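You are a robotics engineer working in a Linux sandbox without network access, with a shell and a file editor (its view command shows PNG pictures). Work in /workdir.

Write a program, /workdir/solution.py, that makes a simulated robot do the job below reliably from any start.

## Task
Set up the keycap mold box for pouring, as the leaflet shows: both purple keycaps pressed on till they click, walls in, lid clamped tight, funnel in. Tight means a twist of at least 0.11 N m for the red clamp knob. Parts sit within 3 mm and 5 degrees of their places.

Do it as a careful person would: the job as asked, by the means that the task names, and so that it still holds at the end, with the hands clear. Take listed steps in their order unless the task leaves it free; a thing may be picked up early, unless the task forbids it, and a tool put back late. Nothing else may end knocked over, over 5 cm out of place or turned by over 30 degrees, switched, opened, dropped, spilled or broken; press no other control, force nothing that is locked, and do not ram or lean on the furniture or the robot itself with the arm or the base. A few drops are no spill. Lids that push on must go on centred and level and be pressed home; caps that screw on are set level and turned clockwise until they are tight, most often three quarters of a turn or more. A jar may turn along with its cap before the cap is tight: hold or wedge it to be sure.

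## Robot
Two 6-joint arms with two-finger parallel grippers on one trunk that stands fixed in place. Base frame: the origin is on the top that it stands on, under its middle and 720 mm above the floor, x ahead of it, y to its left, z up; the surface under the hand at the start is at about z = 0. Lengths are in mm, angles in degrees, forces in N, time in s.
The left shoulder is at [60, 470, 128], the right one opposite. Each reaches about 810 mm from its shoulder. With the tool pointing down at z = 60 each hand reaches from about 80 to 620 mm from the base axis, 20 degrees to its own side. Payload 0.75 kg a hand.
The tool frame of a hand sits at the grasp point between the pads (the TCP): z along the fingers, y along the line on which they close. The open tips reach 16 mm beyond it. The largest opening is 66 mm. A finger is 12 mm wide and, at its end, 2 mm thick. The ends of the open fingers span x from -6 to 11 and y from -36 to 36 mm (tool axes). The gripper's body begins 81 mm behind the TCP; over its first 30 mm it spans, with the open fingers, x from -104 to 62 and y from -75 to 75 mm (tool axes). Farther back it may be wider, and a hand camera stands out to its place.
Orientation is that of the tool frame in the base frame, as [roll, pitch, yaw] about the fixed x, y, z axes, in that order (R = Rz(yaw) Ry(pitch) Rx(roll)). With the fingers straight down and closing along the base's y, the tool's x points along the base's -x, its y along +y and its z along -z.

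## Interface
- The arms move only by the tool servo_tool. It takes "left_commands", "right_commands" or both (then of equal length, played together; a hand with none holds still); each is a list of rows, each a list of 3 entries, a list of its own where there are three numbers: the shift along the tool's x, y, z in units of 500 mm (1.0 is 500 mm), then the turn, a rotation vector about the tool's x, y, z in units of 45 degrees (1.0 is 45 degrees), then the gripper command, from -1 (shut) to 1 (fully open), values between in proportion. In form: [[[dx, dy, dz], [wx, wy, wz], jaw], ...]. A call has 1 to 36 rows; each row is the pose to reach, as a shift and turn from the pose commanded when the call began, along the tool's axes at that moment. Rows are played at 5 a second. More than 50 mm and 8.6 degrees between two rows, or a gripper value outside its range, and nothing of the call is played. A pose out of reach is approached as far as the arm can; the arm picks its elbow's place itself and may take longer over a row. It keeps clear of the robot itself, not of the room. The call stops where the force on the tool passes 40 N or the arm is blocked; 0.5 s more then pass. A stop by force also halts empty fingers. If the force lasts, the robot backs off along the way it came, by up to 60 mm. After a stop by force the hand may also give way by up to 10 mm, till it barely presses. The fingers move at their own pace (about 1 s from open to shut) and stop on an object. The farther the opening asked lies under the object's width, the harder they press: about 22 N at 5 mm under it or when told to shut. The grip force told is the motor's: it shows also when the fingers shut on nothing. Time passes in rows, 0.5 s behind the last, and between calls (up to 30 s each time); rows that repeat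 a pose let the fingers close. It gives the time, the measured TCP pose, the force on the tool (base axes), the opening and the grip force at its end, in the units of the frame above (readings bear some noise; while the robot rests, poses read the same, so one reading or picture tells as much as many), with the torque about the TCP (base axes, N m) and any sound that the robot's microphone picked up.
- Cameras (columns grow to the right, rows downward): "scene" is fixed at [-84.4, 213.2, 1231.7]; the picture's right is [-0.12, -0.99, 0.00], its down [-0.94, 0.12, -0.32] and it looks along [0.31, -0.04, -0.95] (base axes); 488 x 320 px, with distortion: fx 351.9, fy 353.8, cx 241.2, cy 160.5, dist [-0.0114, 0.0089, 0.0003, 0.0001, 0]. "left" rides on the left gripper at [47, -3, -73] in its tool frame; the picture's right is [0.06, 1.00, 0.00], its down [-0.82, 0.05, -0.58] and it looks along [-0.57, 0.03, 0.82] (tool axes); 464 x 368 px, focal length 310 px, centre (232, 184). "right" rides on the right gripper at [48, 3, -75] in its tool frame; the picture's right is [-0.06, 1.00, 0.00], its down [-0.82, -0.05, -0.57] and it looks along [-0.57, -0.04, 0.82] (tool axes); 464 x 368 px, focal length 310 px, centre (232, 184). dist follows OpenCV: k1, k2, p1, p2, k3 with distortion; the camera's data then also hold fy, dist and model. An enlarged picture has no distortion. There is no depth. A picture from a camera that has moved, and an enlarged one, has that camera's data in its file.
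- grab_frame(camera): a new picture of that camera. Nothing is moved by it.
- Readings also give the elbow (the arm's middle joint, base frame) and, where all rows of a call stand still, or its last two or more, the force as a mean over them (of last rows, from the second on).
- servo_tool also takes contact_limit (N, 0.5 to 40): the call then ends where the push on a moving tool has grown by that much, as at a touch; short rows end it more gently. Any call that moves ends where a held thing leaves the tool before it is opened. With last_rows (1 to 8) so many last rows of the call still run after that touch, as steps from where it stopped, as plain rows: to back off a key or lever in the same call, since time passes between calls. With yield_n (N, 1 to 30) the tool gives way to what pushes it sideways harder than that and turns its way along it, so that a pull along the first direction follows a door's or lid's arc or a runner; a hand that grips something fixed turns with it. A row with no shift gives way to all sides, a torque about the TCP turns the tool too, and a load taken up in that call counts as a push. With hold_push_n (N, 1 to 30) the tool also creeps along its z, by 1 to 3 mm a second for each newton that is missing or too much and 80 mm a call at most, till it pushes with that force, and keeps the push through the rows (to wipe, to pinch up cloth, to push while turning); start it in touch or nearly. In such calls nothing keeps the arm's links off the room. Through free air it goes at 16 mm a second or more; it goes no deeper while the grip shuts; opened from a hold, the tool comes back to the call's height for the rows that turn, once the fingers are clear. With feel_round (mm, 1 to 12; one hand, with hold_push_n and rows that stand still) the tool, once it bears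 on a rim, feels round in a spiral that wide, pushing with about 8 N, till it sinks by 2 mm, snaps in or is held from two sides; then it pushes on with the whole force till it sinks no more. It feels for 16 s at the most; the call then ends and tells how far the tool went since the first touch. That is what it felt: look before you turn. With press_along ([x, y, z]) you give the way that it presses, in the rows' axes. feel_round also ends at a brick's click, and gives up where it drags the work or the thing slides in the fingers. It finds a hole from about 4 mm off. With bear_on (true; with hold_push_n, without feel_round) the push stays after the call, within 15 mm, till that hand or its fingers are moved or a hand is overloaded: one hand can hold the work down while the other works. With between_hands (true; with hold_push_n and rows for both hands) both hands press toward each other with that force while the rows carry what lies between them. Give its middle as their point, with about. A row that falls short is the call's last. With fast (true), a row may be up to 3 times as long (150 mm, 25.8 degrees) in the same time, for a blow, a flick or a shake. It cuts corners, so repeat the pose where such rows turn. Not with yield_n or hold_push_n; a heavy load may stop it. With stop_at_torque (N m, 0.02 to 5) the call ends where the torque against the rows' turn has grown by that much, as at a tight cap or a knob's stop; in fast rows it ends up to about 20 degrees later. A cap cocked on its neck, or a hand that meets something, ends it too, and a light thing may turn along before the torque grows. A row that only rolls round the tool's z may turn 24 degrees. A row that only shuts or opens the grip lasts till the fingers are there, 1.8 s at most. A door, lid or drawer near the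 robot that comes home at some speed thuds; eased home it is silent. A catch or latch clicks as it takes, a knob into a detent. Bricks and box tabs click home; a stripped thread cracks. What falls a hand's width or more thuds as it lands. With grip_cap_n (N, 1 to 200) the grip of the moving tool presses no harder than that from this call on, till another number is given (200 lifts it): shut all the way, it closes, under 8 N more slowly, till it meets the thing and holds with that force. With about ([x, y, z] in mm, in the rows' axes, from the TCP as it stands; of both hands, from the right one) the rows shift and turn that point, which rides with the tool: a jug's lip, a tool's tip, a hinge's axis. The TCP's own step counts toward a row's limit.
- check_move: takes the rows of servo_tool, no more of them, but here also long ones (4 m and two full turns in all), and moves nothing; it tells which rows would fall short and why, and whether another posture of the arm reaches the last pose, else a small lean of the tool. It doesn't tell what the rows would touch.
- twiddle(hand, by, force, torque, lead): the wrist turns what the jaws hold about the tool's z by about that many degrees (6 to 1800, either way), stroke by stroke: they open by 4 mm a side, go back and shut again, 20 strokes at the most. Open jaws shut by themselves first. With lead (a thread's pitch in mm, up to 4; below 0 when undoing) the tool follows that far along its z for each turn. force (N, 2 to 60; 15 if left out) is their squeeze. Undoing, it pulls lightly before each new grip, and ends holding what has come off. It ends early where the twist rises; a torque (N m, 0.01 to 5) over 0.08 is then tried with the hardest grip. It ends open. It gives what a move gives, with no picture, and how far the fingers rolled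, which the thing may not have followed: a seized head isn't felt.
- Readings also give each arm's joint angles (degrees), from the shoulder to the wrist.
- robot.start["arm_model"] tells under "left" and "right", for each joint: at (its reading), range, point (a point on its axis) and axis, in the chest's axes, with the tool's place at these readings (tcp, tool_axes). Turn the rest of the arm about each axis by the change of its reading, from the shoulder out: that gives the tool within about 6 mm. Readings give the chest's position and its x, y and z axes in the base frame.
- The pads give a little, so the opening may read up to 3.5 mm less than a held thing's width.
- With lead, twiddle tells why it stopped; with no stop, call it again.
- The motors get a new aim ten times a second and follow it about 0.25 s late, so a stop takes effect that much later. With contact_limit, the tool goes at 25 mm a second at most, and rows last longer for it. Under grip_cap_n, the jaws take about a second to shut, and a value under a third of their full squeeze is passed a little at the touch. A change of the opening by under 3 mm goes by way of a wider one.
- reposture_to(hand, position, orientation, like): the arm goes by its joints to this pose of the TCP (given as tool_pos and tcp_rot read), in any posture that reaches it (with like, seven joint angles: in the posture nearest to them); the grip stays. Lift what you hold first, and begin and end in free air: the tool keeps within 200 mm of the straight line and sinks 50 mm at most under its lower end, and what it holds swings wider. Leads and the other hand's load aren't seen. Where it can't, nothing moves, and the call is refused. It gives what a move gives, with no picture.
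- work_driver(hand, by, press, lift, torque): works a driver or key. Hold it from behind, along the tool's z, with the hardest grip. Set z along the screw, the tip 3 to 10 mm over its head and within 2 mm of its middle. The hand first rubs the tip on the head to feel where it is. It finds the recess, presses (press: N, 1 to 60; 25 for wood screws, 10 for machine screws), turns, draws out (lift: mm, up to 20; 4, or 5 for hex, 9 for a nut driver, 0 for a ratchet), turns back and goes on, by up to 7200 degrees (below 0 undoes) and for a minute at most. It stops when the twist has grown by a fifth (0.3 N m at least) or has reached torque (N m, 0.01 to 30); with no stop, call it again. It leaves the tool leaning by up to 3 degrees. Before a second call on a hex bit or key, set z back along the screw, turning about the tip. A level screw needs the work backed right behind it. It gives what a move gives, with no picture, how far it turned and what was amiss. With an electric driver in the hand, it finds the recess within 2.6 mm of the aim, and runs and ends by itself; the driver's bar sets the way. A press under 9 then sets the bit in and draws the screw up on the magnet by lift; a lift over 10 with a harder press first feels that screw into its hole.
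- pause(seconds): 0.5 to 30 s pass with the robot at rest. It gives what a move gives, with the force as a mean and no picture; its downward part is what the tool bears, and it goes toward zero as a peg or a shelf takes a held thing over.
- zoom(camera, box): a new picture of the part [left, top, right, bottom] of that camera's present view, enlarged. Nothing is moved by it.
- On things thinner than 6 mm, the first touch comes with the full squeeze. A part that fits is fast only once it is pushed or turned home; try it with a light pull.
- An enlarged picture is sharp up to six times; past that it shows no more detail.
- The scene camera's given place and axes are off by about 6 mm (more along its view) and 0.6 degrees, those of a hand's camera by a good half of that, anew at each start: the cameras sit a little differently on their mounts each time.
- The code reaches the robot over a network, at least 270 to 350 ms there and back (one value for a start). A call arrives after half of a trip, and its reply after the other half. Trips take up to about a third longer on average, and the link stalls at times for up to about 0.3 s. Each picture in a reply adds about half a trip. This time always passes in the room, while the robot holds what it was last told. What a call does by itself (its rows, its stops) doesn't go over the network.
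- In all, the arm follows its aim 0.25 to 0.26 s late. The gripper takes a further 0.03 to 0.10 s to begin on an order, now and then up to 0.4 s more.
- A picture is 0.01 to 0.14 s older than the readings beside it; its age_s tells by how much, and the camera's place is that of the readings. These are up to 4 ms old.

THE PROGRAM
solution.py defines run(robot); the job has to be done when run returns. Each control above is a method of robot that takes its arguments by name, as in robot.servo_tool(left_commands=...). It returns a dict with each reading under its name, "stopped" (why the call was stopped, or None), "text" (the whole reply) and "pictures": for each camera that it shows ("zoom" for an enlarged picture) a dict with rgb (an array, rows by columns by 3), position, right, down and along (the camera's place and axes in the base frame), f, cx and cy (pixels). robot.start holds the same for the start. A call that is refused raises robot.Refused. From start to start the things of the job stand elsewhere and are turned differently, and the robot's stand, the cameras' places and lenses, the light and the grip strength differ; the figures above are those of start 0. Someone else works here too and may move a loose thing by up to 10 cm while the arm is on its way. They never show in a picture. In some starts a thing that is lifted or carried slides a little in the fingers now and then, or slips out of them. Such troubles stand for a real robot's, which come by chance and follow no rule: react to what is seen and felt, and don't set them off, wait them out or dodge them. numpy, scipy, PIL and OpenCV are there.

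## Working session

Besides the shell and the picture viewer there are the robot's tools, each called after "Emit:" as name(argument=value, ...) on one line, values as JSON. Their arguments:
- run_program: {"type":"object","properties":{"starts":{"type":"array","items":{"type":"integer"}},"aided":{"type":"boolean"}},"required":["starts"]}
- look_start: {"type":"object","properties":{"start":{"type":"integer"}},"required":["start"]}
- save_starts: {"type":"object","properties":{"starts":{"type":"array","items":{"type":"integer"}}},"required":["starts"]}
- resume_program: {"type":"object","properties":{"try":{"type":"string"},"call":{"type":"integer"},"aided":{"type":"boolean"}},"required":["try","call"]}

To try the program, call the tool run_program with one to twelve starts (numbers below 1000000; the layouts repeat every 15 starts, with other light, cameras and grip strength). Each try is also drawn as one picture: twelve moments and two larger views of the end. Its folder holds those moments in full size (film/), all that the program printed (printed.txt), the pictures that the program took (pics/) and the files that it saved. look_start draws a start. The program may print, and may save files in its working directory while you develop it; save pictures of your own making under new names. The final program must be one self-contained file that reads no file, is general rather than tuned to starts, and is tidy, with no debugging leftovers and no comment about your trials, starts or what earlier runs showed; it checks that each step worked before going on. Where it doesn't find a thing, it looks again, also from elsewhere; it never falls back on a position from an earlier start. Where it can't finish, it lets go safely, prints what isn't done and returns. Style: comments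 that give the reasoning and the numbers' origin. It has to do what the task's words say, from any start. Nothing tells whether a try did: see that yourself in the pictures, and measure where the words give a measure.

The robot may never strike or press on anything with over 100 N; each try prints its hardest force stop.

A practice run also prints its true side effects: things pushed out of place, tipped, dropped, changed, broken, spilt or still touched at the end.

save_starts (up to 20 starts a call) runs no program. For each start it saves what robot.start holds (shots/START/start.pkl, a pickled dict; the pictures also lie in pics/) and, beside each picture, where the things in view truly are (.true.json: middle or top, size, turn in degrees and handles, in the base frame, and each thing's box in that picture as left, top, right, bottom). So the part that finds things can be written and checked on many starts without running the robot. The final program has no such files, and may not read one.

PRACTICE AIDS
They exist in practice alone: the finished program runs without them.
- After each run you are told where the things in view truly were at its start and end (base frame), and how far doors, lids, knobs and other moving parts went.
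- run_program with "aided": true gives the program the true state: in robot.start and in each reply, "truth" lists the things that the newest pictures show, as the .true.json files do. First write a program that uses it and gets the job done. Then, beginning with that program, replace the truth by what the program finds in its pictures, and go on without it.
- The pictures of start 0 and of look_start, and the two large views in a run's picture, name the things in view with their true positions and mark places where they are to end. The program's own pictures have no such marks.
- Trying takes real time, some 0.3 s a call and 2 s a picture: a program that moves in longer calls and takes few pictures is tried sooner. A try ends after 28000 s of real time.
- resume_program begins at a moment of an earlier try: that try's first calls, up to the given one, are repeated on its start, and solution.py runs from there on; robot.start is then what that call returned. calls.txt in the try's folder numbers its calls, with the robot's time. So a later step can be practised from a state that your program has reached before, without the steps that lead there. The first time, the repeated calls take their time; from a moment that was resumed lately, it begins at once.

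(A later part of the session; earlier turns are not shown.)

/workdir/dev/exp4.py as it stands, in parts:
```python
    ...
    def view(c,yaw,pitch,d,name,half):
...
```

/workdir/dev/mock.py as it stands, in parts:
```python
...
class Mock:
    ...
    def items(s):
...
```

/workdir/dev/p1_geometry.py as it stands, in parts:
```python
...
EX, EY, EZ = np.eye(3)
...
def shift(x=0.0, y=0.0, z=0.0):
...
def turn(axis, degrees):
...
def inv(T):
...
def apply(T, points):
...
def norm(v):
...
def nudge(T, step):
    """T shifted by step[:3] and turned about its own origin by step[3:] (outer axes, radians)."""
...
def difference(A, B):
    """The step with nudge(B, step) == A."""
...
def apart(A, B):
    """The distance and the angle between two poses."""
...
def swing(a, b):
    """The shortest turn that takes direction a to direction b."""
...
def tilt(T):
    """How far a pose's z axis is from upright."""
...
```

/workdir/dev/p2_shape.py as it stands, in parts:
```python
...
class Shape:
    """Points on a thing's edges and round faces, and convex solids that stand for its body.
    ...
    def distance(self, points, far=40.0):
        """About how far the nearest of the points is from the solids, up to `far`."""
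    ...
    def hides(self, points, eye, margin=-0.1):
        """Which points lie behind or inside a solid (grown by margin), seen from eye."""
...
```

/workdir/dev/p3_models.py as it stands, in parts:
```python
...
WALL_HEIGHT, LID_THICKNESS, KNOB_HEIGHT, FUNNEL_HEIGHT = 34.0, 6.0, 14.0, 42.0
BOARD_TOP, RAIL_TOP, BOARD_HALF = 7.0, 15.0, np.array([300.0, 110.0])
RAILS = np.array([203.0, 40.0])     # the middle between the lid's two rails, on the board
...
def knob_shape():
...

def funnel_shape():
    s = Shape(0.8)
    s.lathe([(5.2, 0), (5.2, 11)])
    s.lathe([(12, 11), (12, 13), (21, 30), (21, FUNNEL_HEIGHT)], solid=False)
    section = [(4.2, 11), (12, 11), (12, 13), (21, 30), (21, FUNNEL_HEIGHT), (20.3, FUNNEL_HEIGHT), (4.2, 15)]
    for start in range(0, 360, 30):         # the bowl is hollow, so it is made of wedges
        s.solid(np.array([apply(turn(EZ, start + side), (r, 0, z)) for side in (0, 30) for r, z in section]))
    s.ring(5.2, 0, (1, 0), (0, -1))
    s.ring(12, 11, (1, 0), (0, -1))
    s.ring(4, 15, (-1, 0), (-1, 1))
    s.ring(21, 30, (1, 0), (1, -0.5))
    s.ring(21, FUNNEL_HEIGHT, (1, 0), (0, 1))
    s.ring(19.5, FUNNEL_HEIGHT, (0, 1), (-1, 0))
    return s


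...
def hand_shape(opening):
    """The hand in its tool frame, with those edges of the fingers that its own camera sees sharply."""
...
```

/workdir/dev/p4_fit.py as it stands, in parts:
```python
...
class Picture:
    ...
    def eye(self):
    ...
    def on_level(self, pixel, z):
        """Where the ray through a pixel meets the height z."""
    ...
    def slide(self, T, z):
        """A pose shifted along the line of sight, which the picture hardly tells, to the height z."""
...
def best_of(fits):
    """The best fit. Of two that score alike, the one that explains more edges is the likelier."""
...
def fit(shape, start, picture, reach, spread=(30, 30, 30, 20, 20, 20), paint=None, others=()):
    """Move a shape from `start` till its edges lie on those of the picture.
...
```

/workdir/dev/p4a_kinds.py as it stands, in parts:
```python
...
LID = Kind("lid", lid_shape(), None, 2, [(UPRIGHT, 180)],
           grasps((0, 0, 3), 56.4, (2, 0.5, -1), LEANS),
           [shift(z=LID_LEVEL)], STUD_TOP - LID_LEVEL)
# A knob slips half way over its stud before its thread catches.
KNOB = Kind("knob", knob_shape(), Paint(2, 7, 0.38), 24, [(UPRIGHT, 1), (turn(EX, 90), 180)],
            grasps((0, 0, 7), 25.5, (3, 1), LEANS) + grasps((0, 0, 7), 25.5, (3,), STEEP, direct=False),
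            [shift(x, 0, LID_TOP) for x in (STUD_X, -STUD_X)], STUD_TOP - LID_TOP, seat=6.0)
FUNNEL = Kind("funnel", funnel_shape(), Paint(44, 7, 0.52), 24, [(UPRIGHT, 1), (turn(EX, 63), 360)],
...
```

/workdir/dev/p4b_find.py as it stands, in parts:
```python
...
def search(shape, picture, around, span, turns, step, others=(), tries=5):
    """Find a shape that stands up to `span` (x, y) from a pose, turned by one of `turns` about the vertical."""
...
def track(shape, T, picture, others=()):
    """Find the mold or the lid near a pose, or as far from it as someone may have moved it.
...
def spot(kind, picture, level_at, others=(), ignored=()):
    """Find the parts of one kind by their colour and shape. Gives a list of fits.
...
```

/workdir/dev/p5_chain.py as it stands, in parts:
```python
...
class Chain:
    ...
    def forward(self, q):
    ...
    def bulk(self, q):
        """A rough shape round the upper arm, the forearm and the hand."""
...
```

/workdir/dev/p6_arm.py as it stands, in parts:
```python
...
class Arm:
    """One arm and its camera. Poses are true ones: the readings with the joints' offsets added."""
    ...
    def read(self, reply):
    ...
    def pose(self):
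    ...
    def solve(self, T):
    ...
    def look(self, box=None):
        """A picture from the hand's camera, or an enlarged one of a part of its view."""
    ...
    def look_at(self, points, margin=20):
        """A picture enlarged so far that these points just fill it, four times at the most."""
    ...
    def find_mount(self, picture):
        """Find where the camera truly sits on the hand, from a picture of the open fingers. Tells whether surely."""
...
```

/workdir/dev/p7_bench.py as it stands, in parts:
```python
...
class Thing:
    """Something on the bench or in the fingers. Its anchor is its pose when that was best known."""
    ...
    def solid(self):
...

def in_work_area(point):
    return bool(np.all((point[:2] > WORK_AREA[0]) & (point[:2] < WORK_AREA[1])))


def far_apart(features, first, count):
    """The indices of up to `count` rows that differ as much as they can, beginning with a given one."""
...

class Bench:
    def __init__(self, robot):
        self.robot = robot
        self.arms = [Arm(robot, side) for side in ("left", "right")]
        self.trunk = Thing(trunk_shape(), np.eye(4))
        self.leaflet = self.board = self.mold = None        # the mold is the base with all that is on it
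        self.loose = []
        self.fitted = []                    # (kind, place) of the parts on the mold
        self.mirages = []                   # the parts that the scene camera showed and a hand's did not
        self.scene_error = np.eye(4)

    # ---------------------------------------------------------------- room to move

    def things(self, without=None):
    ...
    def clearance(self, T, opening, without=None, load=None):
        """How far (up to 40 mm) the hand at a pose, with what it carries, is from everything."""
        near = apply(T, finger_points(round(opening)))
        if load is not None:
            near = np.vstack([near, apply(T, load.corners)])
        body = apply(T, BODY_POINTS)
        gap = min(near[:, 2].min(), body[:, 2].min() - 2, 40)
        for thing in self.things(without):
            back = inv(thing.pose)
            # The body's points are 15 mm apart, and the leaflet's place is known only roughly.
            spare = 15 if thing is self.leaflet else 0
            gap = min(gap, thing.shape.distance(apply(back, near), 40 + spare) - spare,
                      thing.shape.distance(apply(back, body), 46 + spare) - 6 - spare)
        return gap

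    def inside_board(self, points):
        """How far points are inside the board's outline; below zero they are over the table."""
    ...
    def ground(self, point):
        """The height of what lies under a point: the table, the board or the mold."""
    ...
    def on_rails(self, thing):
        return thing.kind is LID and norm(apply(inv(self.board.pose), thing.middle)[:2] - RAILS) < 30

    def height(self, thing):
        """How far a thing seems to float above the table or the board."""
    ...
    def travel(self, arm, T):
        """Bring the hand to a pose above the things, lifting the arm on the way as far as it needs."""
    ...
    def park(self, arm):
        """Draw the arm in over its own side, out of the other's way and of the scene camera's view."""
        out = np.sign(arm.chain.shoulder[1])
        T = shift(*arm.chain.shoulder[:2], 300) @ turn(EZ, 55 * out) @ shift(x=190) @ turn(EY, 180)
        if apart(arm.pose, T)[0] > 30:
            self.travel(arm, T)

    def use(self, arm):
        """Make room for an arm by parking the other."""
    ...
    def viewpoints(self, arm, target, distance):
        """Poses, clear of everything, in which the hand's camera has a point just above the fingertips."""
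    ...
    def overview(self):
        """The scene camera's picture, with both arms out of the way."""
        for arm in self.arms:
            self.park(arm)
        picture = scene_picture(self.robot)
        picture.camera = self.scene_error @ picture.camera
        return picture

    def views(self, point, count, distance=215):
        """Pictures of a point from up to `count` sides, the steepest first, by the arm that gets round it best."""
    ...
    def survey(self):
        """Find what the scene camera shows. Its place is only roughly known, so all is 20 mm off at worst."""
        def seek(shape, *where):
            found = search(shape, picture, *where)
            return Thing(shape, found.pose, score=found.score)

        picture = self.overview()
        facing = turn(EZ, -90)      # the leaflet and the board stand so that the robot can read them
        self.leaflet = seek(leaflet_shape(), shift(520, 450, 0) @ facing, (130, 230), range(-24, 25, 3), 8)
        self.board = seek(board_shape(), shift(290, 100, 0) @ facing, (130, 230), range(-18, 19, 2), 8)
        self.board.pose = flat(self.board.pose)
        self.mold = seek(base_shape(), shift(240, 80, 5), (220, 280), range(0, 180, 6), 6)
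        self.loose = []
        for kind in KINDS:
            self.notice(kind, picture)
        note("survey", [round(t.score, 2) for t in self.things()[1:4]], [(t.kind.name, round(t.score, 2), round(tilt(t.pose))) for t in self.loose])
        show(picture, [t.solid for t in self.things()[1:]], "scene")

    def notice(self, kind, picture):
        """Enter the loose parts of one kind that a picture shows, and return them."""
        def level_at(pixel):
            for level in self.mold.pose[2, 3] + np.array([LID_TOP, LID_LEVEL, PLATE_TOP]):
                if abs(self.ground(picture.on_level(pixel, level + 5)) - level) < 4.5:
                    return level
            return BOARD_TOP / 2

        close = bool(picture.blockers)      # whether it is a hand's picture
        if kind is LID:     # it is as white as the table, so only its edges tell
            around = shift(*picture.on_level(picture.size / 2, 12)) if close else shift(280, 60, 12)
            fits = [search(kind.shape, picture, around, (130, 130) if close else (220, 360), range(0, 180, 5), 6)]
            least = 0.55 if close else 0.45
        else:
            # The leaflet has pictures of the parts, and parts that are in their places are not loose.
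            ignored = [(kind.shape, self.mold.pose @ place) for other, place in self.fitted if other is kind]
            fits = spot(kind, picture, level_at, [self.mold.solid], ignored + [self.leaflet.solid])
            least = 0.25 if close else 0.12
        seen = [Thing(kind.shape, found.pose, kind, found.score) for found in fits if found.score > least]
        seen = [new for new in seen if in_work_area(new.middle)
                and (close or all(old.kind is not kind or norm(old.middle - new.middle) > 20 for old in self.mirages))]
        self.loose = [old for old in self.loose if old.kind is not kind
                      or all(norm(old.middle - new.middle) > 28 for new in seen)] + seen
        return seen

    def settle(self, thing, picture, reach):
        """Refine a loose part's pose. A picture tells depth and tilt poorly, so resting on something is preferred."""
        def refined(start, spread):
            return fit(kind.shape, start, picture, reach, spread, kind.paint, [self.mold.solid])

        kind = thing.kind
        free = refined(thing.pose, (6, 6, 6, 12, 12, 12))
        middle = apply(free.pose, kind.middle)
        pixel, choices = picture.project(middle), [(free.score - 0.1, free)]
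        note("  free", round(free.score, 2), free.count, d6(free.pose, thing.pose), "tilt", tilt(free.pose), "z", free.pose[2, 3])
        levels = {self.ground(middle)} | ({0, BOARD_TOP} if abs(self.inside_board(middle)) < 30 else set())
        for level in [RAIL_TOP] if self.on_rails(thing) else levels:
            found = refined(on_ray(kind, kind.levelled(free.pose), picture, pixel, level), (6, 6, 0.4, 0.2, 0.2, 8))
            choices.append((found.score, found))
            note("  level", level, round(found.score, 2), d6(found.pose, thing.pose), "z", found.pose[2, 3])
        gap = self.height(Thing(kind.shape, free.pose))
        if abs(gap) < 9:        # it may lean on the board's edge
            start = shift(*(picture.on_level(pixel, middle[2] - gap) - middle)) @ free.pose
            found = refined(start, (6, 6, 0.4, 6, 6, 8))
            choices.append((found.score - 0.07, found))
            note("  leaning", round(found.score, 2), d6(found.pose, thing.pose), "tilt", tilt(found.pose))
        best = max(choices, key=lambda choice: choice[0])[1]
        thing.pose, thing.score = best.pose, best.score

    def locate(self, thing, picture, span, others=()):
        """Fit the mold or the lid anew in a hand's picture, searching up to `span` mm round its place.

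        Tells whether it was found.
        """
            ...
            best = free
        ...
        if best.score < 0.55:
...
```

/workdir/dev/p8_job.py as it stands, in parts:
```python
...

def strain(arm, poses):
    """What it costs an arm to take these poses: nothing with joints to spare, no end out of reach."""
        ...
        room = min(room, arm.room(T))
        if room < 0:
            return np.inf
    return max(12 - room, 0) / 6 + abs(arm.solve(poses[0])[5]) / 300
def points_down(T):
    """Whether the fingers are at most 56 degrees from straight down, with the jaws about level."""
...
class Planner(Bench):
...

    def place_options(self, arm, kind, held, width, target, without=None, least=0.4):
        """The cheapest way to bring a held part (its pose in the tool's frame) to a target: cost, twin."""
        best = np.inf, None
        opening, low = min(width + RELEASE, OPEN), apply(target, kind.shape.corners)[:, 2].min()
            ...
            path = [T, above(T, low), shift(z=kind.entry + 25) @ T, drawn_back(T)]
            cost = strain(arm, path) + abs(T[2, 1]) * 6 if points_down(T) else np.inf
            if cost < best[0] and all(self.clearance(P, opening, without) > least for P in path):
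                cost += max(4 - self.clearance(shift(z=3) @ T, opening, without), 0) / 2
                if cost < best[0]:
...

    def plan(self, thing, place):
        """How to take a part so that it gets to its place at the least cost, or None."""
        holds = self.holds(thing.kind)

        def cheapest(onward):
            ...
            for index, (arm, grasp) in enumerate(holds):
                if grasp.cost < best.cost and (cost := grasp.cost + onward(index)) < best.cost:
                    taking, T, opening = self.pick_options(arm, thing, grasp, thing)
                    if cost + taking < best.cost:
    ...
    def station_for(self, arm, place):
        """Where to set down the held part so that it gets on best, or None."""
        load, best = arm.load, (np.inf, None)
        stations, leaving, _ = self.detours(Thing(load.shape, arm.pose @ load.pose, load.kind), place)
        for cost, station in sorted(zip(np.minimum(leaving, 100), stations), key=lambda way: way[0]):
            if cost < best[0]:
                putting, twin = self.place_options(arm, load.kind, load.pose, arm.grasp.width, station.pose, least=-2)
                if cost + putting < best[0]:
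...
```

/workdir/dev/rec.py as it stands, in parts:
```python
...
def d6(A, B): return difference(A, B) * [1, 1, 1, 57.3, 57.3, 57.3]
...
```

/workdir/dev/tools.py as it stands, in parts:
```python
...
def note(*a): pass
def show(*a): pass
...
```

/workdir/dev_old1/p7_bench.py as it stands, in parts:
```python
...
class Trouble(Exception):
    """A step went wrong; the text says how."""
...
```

```bash
cd /workdir/dev && python3 - <<'EOF'
import re
def sub(path, pairs):
    s = open(path).read()
    for a, b in pairs:
        assert s.count(a) == 1, (path, s.count(a), a[:70])
        s = s.replace(a, b)
    open(path, 'w').write(s)

s = open('p7_bench.py').read()
i = s.index("    def locate(self, thing, picture, span, others=()):")
s = s[:i] + '''    def locate(self, thing, picture, others=()):
        """Fit the mold or the lid anew in a hand's picture. Tells whether it was found."""
        def slid(T):
            """Pushed about, it keeps its height and tilt, which one picture tells poorly."""
            start = pose((swing(T[:3, 2], thing.anchor[:3, 2]) @ T)[:3, :3], picture.slide(T, thing.anchor[2, 3])[:3, 3])
            return fit(thing.shape, start, picture, 4, (4, 4, 1, 0.4, 0.4, 2), others=others)

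        best, free = slid(thing.pose), track(thing.shape, thing.pose, picture, others)
        if free.score > best.score + 0.05:
            best = best_of([best, slid(free.pose)])
        note("  located", round(best.score, 2), best.count, d6(best.pose, thing.pose), "free", round(free.score, 2), d6(free.pose, best.pose) if free.score > best.score + 0.05 else "")
        if free.score > max(best.score + 0.08, 0.7) and best_of([best, free]) is free:
            best, thing.anchor = free, free.pose
        show(picture, [(thing.shape, best.pose), *others], f"located {best.score:.2f}")
        if best.score > 0.55:
            thing.pose = best.pose
        return best.score > 0.55

    def seek_mold(self):
        """Find the mold anew after it has been moved. The smallest turn keeps its two ends apart."""
        picture = self.overview()
        found = search(self.mold.shape, picture, self.mold.anchor, (170, 170), range(-90, 90, 6), 6)
        note("mold sought", round(found.score, 2), d6(found.pose, self.mold.pose))
        self.mold.pose = picture.slide(found.pose, self.mold.anchor[2, 3])
        if not any(self.locate(self.mold, picture) for picture in self.views(self.mold.middle, 3)):
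            raise Trouble("the mold is not to be seen")

    # ---------------------------------------------------------------- calibrating

    def sightings(self, arm, gauges):
        """See the gauges in postures that differ as much as they can: six of the handier one, two of the other."""
        rounds = [(thing, max((self.viewpoints(arm, thing.middle, distance) for distance in (215, 290)),
                              key=lambda poses: min(len(poses), 24))) for thing in gauges]
        for (thing, poses), count in zip(sorted(rounds, key=lambda one: -min(len(one[1]), 24)), (6, 2)):
            if not poses:
                continue
            joints = np.array([arm.solve(T) for T in poses]) * [1, 1, 1, 2, 2, 0.5]
            chosen = far_apart(joints, np.argmin(np.abs(joints[:, 3]) + np.abs(joints[:, 5])), count)
            for number, index in enumerate(chosen[:1] + sorted(chosen[1:], key=lambda i: joints[i, 5])):
                self.travel(arm, poses[index])
                picture = arm.look_at(thing.corners, 70 if number < 2 else 12)
                found = fit(thing.shape, track(thing.shape, thing.pose, picture).pose, picture, 2)
                note("  view", arm.side, thing is self.mold, round(found.score, 2), found.count, d6(found.pose, thing.pose))
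                show(picture, [(thing.shape, found.pose)], "gauge")
                if found.score > 0.62:
                    # No picture is trusted to better than 0.3 mm and 0.2 degrees.
                    spread = np.linalg.inv(found.weight) + np.diag(np.r_[[0.3] * 3, np.radians([0.2] * 3)] ** 2)
                    thing.pose = found.pose
                    yield Sighting(arm, thing, arm.joints, inv(arm.pose) @ found.pose,
                                   np.linalg.cholesky(np.linalg.inv(spread)).T)

    def solve_offsets(self, sightings):
        """Find the joints' offsets with which all sightings show each gauge at one place, resting where it should.

        Gives how far each sighting is off, as a multiple of what is to be expected.
        """
        usual = np.array([0.8, 0.6, 0.6, 1.0, 1.0, 3.0])      # degrees, from the task's 2 to 6 at the fingers
        guesses = {one.thing: one.thing.pose for one in sightings}
        levels = [RAIL_TOP if self.on_rails(thing) else T[2, 3] - self.height(thing) for thing, T in guesses.items()]

        def misses(x):
            x = x.reshape(-1, 6)
            for arm, offsets in zip(self.arms, x):
                arm.offsets = offsets.copy()
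            for (thing, T), step in zip(guesses.items(), x[2:]):
                thing.pose = nudge(T, step * [1, 1, 1, 0.01, 0.01, 0.01])
            return np.concatenate([root @ difference(arm.chain.forward(q + arm.offsets) @ seen, thing.pose)
                                   for arm, thing, q, seen, root in sightings] + list(x[:2] / usual)
                                  + [[(thing.pose[2, 3] - level) / 0.7 for thing, level in zip(guesses, levels)]])

        start = np.concatenate([arm.offsets for arm in self.arms] + [np.zeros(6 * len(guesses))])
        left = misses(least_squares(misses, start).x)[:6 * len(sightings)]
        return np.sqrt(np.mean(left.reshape(-1, 6) ** 2, axis=1))

    def calibrate(self):
        """Find the errors of both arms and of the scene camera from pictures of the mold and the lid."""
        gauges = [self.mold] + [thing for thing in self.loose if thing.kind is LID]
        surveyed = {thing: thing.pose for thing in self.things(self.trunk)}
        sightings = []
        for arm in reversed(self.arms):
            self.use(arm)
            for sighting in self.sightings(arm, gauges):
                sightings.append(sighting)
                self.solve_offsets(sightings)
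            # A wrong fit, or a gauge that someone has moved, stands out from the rest.
            while sightings and (misfits := self.solve_offsets(sightings)).max() > 3.5:
                note("  dropped", misfits)
                del sightings[misfits.argmax()]
            if sum(one.arm is arm for one in sightings) < 4:
                raise Trouble(f"the {arm.side} arm's pictures don't agree")
            # The gauges' shift tells the scene camera's error for all things, unless they have been moved.
            seen = {one.thing for one in sightings}
            errors = [error for thing in seen if norm(error := (thing.pose - surveyed[thing])[:2, 3]) < 28]
            self.scene_error = shift(*np.mean(errors or [(0, 0)], axis=0))
            for thing, T in surveyed.items():
                thing.pose = thing.anchor = thing.pose if thing in seen else self.scene_error @ T
            note("calibrated", arm.side, misfits, [a.offsets for a in self.arms], [(t.pose[:3, 3], round(tilt(t.pose), 1)) for t in gauges], errors)

    def get_ready(self):
        """Calibrate the cameras and the arms, and find the things."""
        self.scene_error = np.eye(4)
        for arm in self.arms:
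            arm.offsets = np.zeros(6)
            # The black fingers don't show against something dark; the arm is then moved to bare table.
            if not arm.find_mount(arm.look()):
                note("mount doubtful", arm.side)
                self.park(arm)
                arm.find_mount(arm.look())
        self.survey()
        self.calibrate()
'''
open('p7_bench.py', 'w').write(s)

sub('p7_bench.py', [
('''def in_work_area(point):''', '''# A gauge as an arm saw it: its pose in the tool's frame, and the root of that pose's inverse covariance.
Sighting = collections.namedtuple("Sighting", "arm thing joints seen root")


def in_work_area(point):'''),
('''class Bench:
    def __init__(self, robot):
        self.robot = robot
        self.arms = [Arm(robot, side) for side in ("left", "right")]
''', '''def parking(arm, eye):
    """The pose, drawn in over its own side, in which an arm hides the least of the bench from the scene camera."""
    bench = np.array(list(itertools.product(range(60, 521, 20), range(-330, 431, 20), [10])))
    x, y, _ = arm.chain.shoulder
    poses = [shift(x, y, 300) @ turn(EZ, outward * np.sign(y)) @ shift(x=reach) @ turn(EY, 180)
             for reach in (190, 260, 335) for outward in (55, 30, 80)]
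    return min(poses, key=lambda T: arm.chain.bulk(arm.solve(T)).hides(bench, eye).sum())


class Bench:
    def __init__(self, robot):
        self.robot = robot
        self.arms = [Arm(robot, side) for side in ("left", "right")]
        self.parkings = {arm: parking(arm, np.array(robot.start["pictures"]["scene"]["position"])) for arm in self.arms}
'''),
('''        gap = min(near[:, 2].min(), body[:, 2].min() - 2, 40)
        for thing in self.things(without):
''', '''        things = self.things(without)
        corners = apply(inv(T), np.vstack([thing.corners for thing in things]))
        gap = min(near[:, 2].min(), body[:, 2].min() - 2, hand_shape(round(opening)).distance(corners))
        for thing in things:
'''),
('''[:2] - RAILS) < 30''', '''[:2] - RAILS) < 40'''),
('''        """Draw the arm in over its own side, out of the other's way and of the scene camera's view."""
        out = np.sign(arm.chain.shoulder[1])
        T = shift(*arm.chain.shoulder[:2], 300) @ turn(EZ, 55 * out) @ shift(x=190) @ turn(EY, 180)
        if apart(arm.pose, T)[0] > 30:
            self.travel(arm, T)
''', '''        if apart(arm.pose, self.parkings[arm])[0] > 30:
            self.travel(arm, self.parkings[arm])
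'''),
('''        picture.camera = self.scene_error @ picture.camera
''', '''        picture.camera = self.scene_error @ picture.camera
        picture.blockers = [self.trunk.solid] + [(arm.chain.bulk(arm.joints), np.eye(4)) for arm in self.arms]
'''),
('''        def seek(shape, *where):
            found = search(shape, picture, *where)
            return Thing(shape, found.pose, score=found.score)
''', '''        def seek(shape, around, *where):
            found = search(shape, picture, around, *where)
            return Thing(shape, picture.slide(found.pose, around[2, 3]), score=found.score)
'''),
('''shift(240, 80, 5)''', '''shift(240, 80, 6)'''),
('''            self.notice(kind, picture)
        note("survey"''', '''            if not self.notice(kind, picture) and kind is LID:      # an arm may hide it; its rails are the first place to look
                self.loose.append(Thing(LID.shape, self.board.pose @ shift(*RAILS, RAIL_TOP), LID, 0.0))
        note("survey"'''),
('''    def notice(self, kind, picture):''', '''    def spot_lid(self, picture):
        """The lid is as white as the table, so only its edges tell. It is sought on its rails first."""
        anywhere = ((shift(*picture.on_level(picture.size / 2, BOARD_TOP)), (130, 130)) if picture.arm
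                    else (shift(280, 60, BOARD_TOP), (220, 360)))
        for around, *where in ((self.board.pose @ shift(*RAILS, RAIL_TOP), (24, 24), range(-15, 16, 5), 3),
                               (*anywhere, range(0, 180, 5), 6)):
            found = search(LID.shape, picture, around, *where, [self.mold.solid])
            found = found._replace(pose=picture.slide(found.pose, around[2, 3]))
            # The mold's plate and walls are as long as the lid, and so look like it.
            if found.score > 0.6 and found.count > 200 and norm((found.pose - self.mold.pose)[:2, 3]) > 60:
                return [found]
        return []

    def notice(self, kind, picture):'''),
('''        close = bool(picture.blockers)      # whether it is a hand's picture
        if kind is LID:     # it is as white as the table, so only its edges tell
            around = shift(*picture.on_level(picture.size / 2, 12)) if close else shift(280, 60, 12)
            fits = [search(kind.shape, picture, around, (130, 130) if close else (220, 360), range(0, 180, 5), 6)]
            least = 0.55 if close else 0.45
        else:
            # The leaflet has pictures of the parts, and parts that are in their places are not loose.
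            ignored = [(kind.shape, self.mold.pose @ place) for other, place in self.fitted if other is kind]
            fits = spot(kind, picture, level_at, [self.mold.solid], ignored + [self.leaflet.solid])
            least = 0.25 if close else 0.12
        seen = [Thing(kind.shape, found.pose, kind, found.score) for found in fits if found.score > least]
''', '''        # The leaflet has pictures of the parts, and parts that are in their places are not loose.
        ignored = [self.leaflet.solid] + [(kind.shape, self.mold.pose @ shift(z=height) @ place)
                                          for other, place in self.fitted if other is kind for height in (0, kind.seat)]
        fits = self.spot_lid(picture) if kind is LID else spot(kind, picture, level_at, [self.mold.solid], ignored)
        close = picture.arm is not None
        seen = [Thing(kind.shape, found.pose, kind, found.score) for found in fits if found.score > (0.25 if close else 0.12)]
'''),
('''        levels = {self.ground(middle)} | ({0, BOARD_TOP} if abs(self.inside_board(middle)) < 30 else set())
''', '''        ground = self.ground(middle)
        levels = {ground} | ({0, BOARD_TOP} if abs(self.inside_board(middle)) < 12 else set())
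'''),
('''            choices.append((found.score, found))
''', '''            choices.append((found.score + 0.03 * (level == ground), found))
'''),
])

sub('p8_job.py', [
('''def strain(arm, poses):''', '''def strain(arm, poses, least=0):'''),
('''        if room < 0:
''', '''        if room < least:
'''),
('''    def place_options(self, arm, kind, held, width, target, without=None, least=0.4):
        """The cheapest way to bring a held part (its pose in the tool's frame) to a target: cost, twin."""
''', '''    def place_options(self, arm, kind, held, width, target, without=None, lenient=0.0):
        """The cheapest way to bring a held part (its pose in the tool's frame) to a target: cost, twin.

        A part is never held just as planned, so once it is held the margins are cut by `lenient` mm.
        """
'''),
('''            cost = strain(arm, path) + abs(T[2, 1]) * 6 if points_down(T) else np.inf
            if cost < best[0] and all(self.clearance(P, opening, without) > least for P in path):
''', '''            cost = strain(arm, path, -5 if lenient else 0) + abs(T[2, 1]) * 6 if points_down(T) else np.inf
            if (cost < best[0] and self.clearance(T, width, without) > 1.5 - lenient
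                    and all(self.clearance(P, opening, without) > -0.5 - lenient for P in path)):
'''),
('''    def plan(self, thing, place):
        """How to take a part so that it gets to its place at the least cost, or None."""
''', '''    def plan(self, thing, place, present=None):
        """How to take a part so that it gets to its place at the least cost, or None. A change of arms costs extra."""
'''),
('''                if grasp.cost < best.cost and (cost := grasp.cost + onward(index)) < best.cost:
''', '''                cost = grasp.cost + 2.5 * (present not in (None, arm))
                if cost < best.cost and (cost := cost + onward(index)) < best.cost:
'''),
('''        """Where to set down the held part so that it gets on best, or None."""
        load, best = arm.load, (np.inf, None)
''', '''        """Where to set down the held part so that it gets on best; failing that, where it was taken."""
        load, best = arm.load, (np.inf, arm.source)
'''),
('''station.pose, least=-2)''', '''station.pose, lenient=3)'''),
])

sub('p3_models.py', [
('''def funnel_shape():''', '''def knob_room():
    """All that a knob takes up on its way down the thread, without edges."""
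    s = Shape()
    s.solid(np.vstack([knob_shape().corners + height * EZ for height in (0, THREAD)]))
    return s


def funnel_shape():'''),
('''BOARD_TOP, RAIL_TOP, BOARD_HALF''', '''THREAD = 5.85       # a knob slips over its stud till it is this far above the lid; the pitch is 1 mm
BOARD_TOP, RAIL_TOP, BOARD_HALF'''),
])
sub('p4a_kinds.py', [
('''# A knob slips half way over its stud before its thread catches.
''', ''),
('seat=6.0)', 'seat=THREAD)'),
])
EOF
grep -n "least=\|locate(" p*.py t*.py tools.py st.py | head -20; cat t2.py t9.py tools.py | cut -c1-260
```

```text
p2_shape.py:17:    def __init__(self, step=1.5, least=2, rough=0.2):
p3_models.py:47:    s = Shape(2.0, least=20)
p7_bench.py:273:    def locate(self, thing, picture, others=()):
p7_bench.py:297:        if not any(self.locate(self.mold, picture) for picture in self.views(self.mold.middle, 3)):
p8_job.py:23:def strain(arm, poses, least=0):
p9_job.py:51:            seen = [thing] * self.locate(thing, picture, 130)
p9_job.py:192:        if not self.locate(self.mold, picture, 130, [(arm.load.shape, arm.pose @ arm.load.pose)]):
p9_job.py:257:            twin = self.place_options(arm, kind, arm.load.pose, arm.grasp.width, self.mold.pose @ place, least=-2)[1]
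p9_job.py:271:        if not self.locate(self.mold, picture, 130, [(kind.shape, self.mold.pose @ expected)]):
exec(open('/workdir/dev/lib.py').read())
for k in map(int,sys.argv[1:]):
    J=truth_job(k); out=[]
    if J.board is None or J.mold is None or J.leaflet is None: print(k,'missing'); continue
    for kind in KINDS:
        for place in kind.places:
            c=[t for t in J.loose if t.kind is kind]
            if c:
                t0=time.time(); p=J.plan(c[0],place); J.loose.remove(c[0])
                out.append(f"{kind.name[:5]}:"+(f"{p.arm.side[0]}{p.cost:.1f}/{180-tilt(p.pick):.0f}/{p.opening-p.grasp.width:.0f}" if p else 'NONE')+(f"({time.time()-t0:.0f}s)" if time.time()-t0>1.5 else ''))
            else: out.append('?')
            if kind is KNOB: out.append(str([(r[-1]-r[0] if r else 0) for r in (J.roll_range(a,J.over_knob(place,0)) for a in J.arms)]))
            J.mold.shape.add(kind.shape,place)
    print(k,*out,flush=True)
exec(open('/workdir/dev/lib.py').read())
for k in map(int,sys.argv[1:]):
    J=truth_job(k); true=J.loose; J.loose=[]; m,d=mosaic(k); p=Picture(m); t0=time.time(); out=[]
    for kind in KINDS:
        for t in J.notice(kind,p):
            o=min([o for o in true if o.kind is kind],key=lambda o:norm(o.middle-t.middle)); out.append(f"{kind.name[:3]} {t.score:.2f} d{norm(o.middle-t.middle):.0f} t{tilt(t.pose):.0f}/{tilt(o.pose):.0f}")
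    print(k,round(time.time()-t0),' | '.join(out))
import pickle, json, glob, os, sys
def draw(pic, items, scale=1, others=()):
    im=cv2.resize(pic.rgb,None,fx=scale,fy=scale,interpolation=cv2.INTER_CUBIC).copy()
    for k,(shape,T) in enumerate(items):
        pl,px,ac,to,rim,_=visible_edges(shape,T,pic,others)
        for p,r in zip(px,rim):
            cv2.circle(im,tuple(np.round(((p+0.5)*scale-0.5)*16).astype(int)),14,[(0,255,0),(255,255,0),(255,0,255),(0,255,255)][k%4] if r else (0,160,255),-1,cv2.LINE_AA,4)
    return im
def save(name,im): cv2.imwrite(name,im[:,:,::-1])
def loadpic(path):
    d=json.load(open(path+'.json')); d['rgb']=cv2.imread(path+'.png')[:,:,::-1].copy(); return d
def shape_fit(make, g, free, obs, paint=None, rounds=3, verbose=True, reach=1.0):
    """obs: list of [picture, T, others]; fits shape parameters and poses together"""
    g=dict(g)
    for it in range(rounds):
        sh=make(**g); rows=[]; rhs=[]; n=len(obs); scores=[]
        for k,o in enumerate(obs):
            pic=o[0]; others=o[2]; spread=o[4]
            f=fit(sh,o[1],pic,reach,np.minimum(spread,[3,3,.3,1,1,3]) if spread[2]<1 else spread,paint=paint,others=others); o[1]=T=f.pose; scores.append(round(f.score,2))
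            E=visible_edges(sh,T,pic,others,paint is not None); pl,px,ac,to,rim,_=E
            pr=max(3,0.6*reach*pic.scale(T[:3,3]))
            off,me=edge_candidates(pic,E,pr,paint)
            b=me*np.exp(-.5*(off/(0.5*pr))**2); j=b.argmax(1); w=b[np.arange(len(j)),j]*np.where(rim,1,.3); d=off[np.arange(len(j)),j]; d[w<1e-3]=0
            J=np.zeros((len(pl),6*n+len(free)))
            for a in range(6):
                s=np.zeros(6); s[a]=1e-3 if a<3 else 1e-5
                J[:,6*k+a]=np.sum((pic.project(apply(nudge(T,s),pl))-px)*ac,1)/s[a]
            from scipy.spatial import cKDTree
            eye=apply(inv(T),pic.eye)
            for a,name in enumerate(free):
                g2=dict(g); g2[name]+=0.01
                p2,t2=make(**g2).outline(eye)[:2]; dist,idx=cKDTree(p2).query(pl)
                J[:,6*n+a]=np.where(dist<0.05,np.sum((pic.project(apply(T,p2[idx]))-px)*ac,1)/0.01,0)
            rows.append(J*np.sqrt(w)[:,None]); rhs.append(d*np.sqrt(w))
        J=np.vstack(rows); r=np.concatenate(rhs); W=np.concatenate([4/np.r_[o[4][:3],np.radians(o[4][3:])]**2 for o in obs]+[[1.0]*len(free)]); H=J.T@J+np.diag(W); x=np.linalg.solve(H,J.T@r+W*np.concatenate([difference(o[3],o[1]) for o in obs]+[[0]*len(free)])
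        for k,o in enumerate(obs): o[1]=nudge(o[1],x[6*k:6*k+6])
        for a,name in enumerate(free): g[name]+=x[6*n+a]
        if verbose: print(scores,'rms',round(float(np.std(r-J@x)),2),{k:round(float(g[k]),2) for k in free})
    sd=np.sqrt(np.diag(np.linalg.inv(H)))[6*n:]
    if verbose: print('sd',dict(zip(free,sd.round(2).tolist())))
    return g
def vload(run,k):
    d=pickle.load(open(glob.glob(f'/workdir/runs/{run}*/v{k:03d}.pkl')[0],'rb')); p=Picture(d['pic'])
    if d['tool'] is not None: p.blockers=[(hand_shape(round(min(d['opening'],66))),d['tool'])]
    return p,d
def hsv(c):
    r,g,b=np.moveaxis(np.asarray(c,np.float32),-1,0); hi=np.maximum(np.maximum(r,g),b); lo=np.minimum(np.minimum(r,g),b)
    return np.degrees(np.arctan2(3**.5*(g-b),2*r-g-b))%360,(hi-lo)/(hi+10),hi
def note(*a): pass
def show(*a): pass
def truth_job(k):
    """a Job for layout k with the true poses"""
    S=pickle.load(open(f'/workdir/shots/{k}/start.pkl','rb'))
    class R: start=S
    J=Job(R); tr={}
    for f in glob.glob(f'/workdir/shots/{k}/**/*.true.json',recursive=True):
        d=json.load(open(f)); d=d if isinstance(d,list) else [v for v in d.values() if isinstance(v,list)][0]
        for a in d: tr[(a['name'],tuple(a['centre']))]=a
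    for a in tr.values():
        n=a['name']; c=a['centre']; 
        if 'leaflet' in n: J.leaflet=Thing(leaflet_shape(),shift(c[0],c[1],0)@turn(EZ,a['yaw']))
        elif 'board' in n: J.board=Thing(board_shape(),shift(c[0],c[1],0)@turn(EZ,a['yaw']))
        elif 'box base' in n: J.mold=Thing(base_shape(),shift(c[0],c[1],c[2]-33)@turn(EZ,a['yaw']))
        for kind in KINDS:
            if NAMES[kind.name] in n:
                att=turn(EZ,a['yaw'])@(turn(EX,63) if a['tilt']>50 else np.eye(4))
                J.loose.append(Thing(kind.shape,kind.resting(att,np.array([c[0],c[1],a['foot_top_z'][0] if a['tilt']<50 else 7*(c[2]>18)])),kind))
    for a in tr.values():
        if 3<a.get('tilt',0)<50 and J.board is not None:
            for t in J.loose:
                if norm((t.middle-a['centre'])[:2])<3:
                    g=np.array([J.inside_board(t.middle+e)-J.inside_board(t.middle-e) for e in (EX,EY)]+[0]); R=turn(np.cross(g,EZ),a['tilt'])@turn(EZ,a['yaw'])
                    t.pose=shift(*(a['centre']-apply(R,t.kind.middle)))@R
    if J.board is None: w=[t for t in J.loose if t.kind is LONG_WALL]; m=np.mean([t.middle for t in w],0); J.board=Thing(board_shape(),shift(m[0]-32.5,m[1]-230,0)@turn(EZ,-90))
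    return J
```

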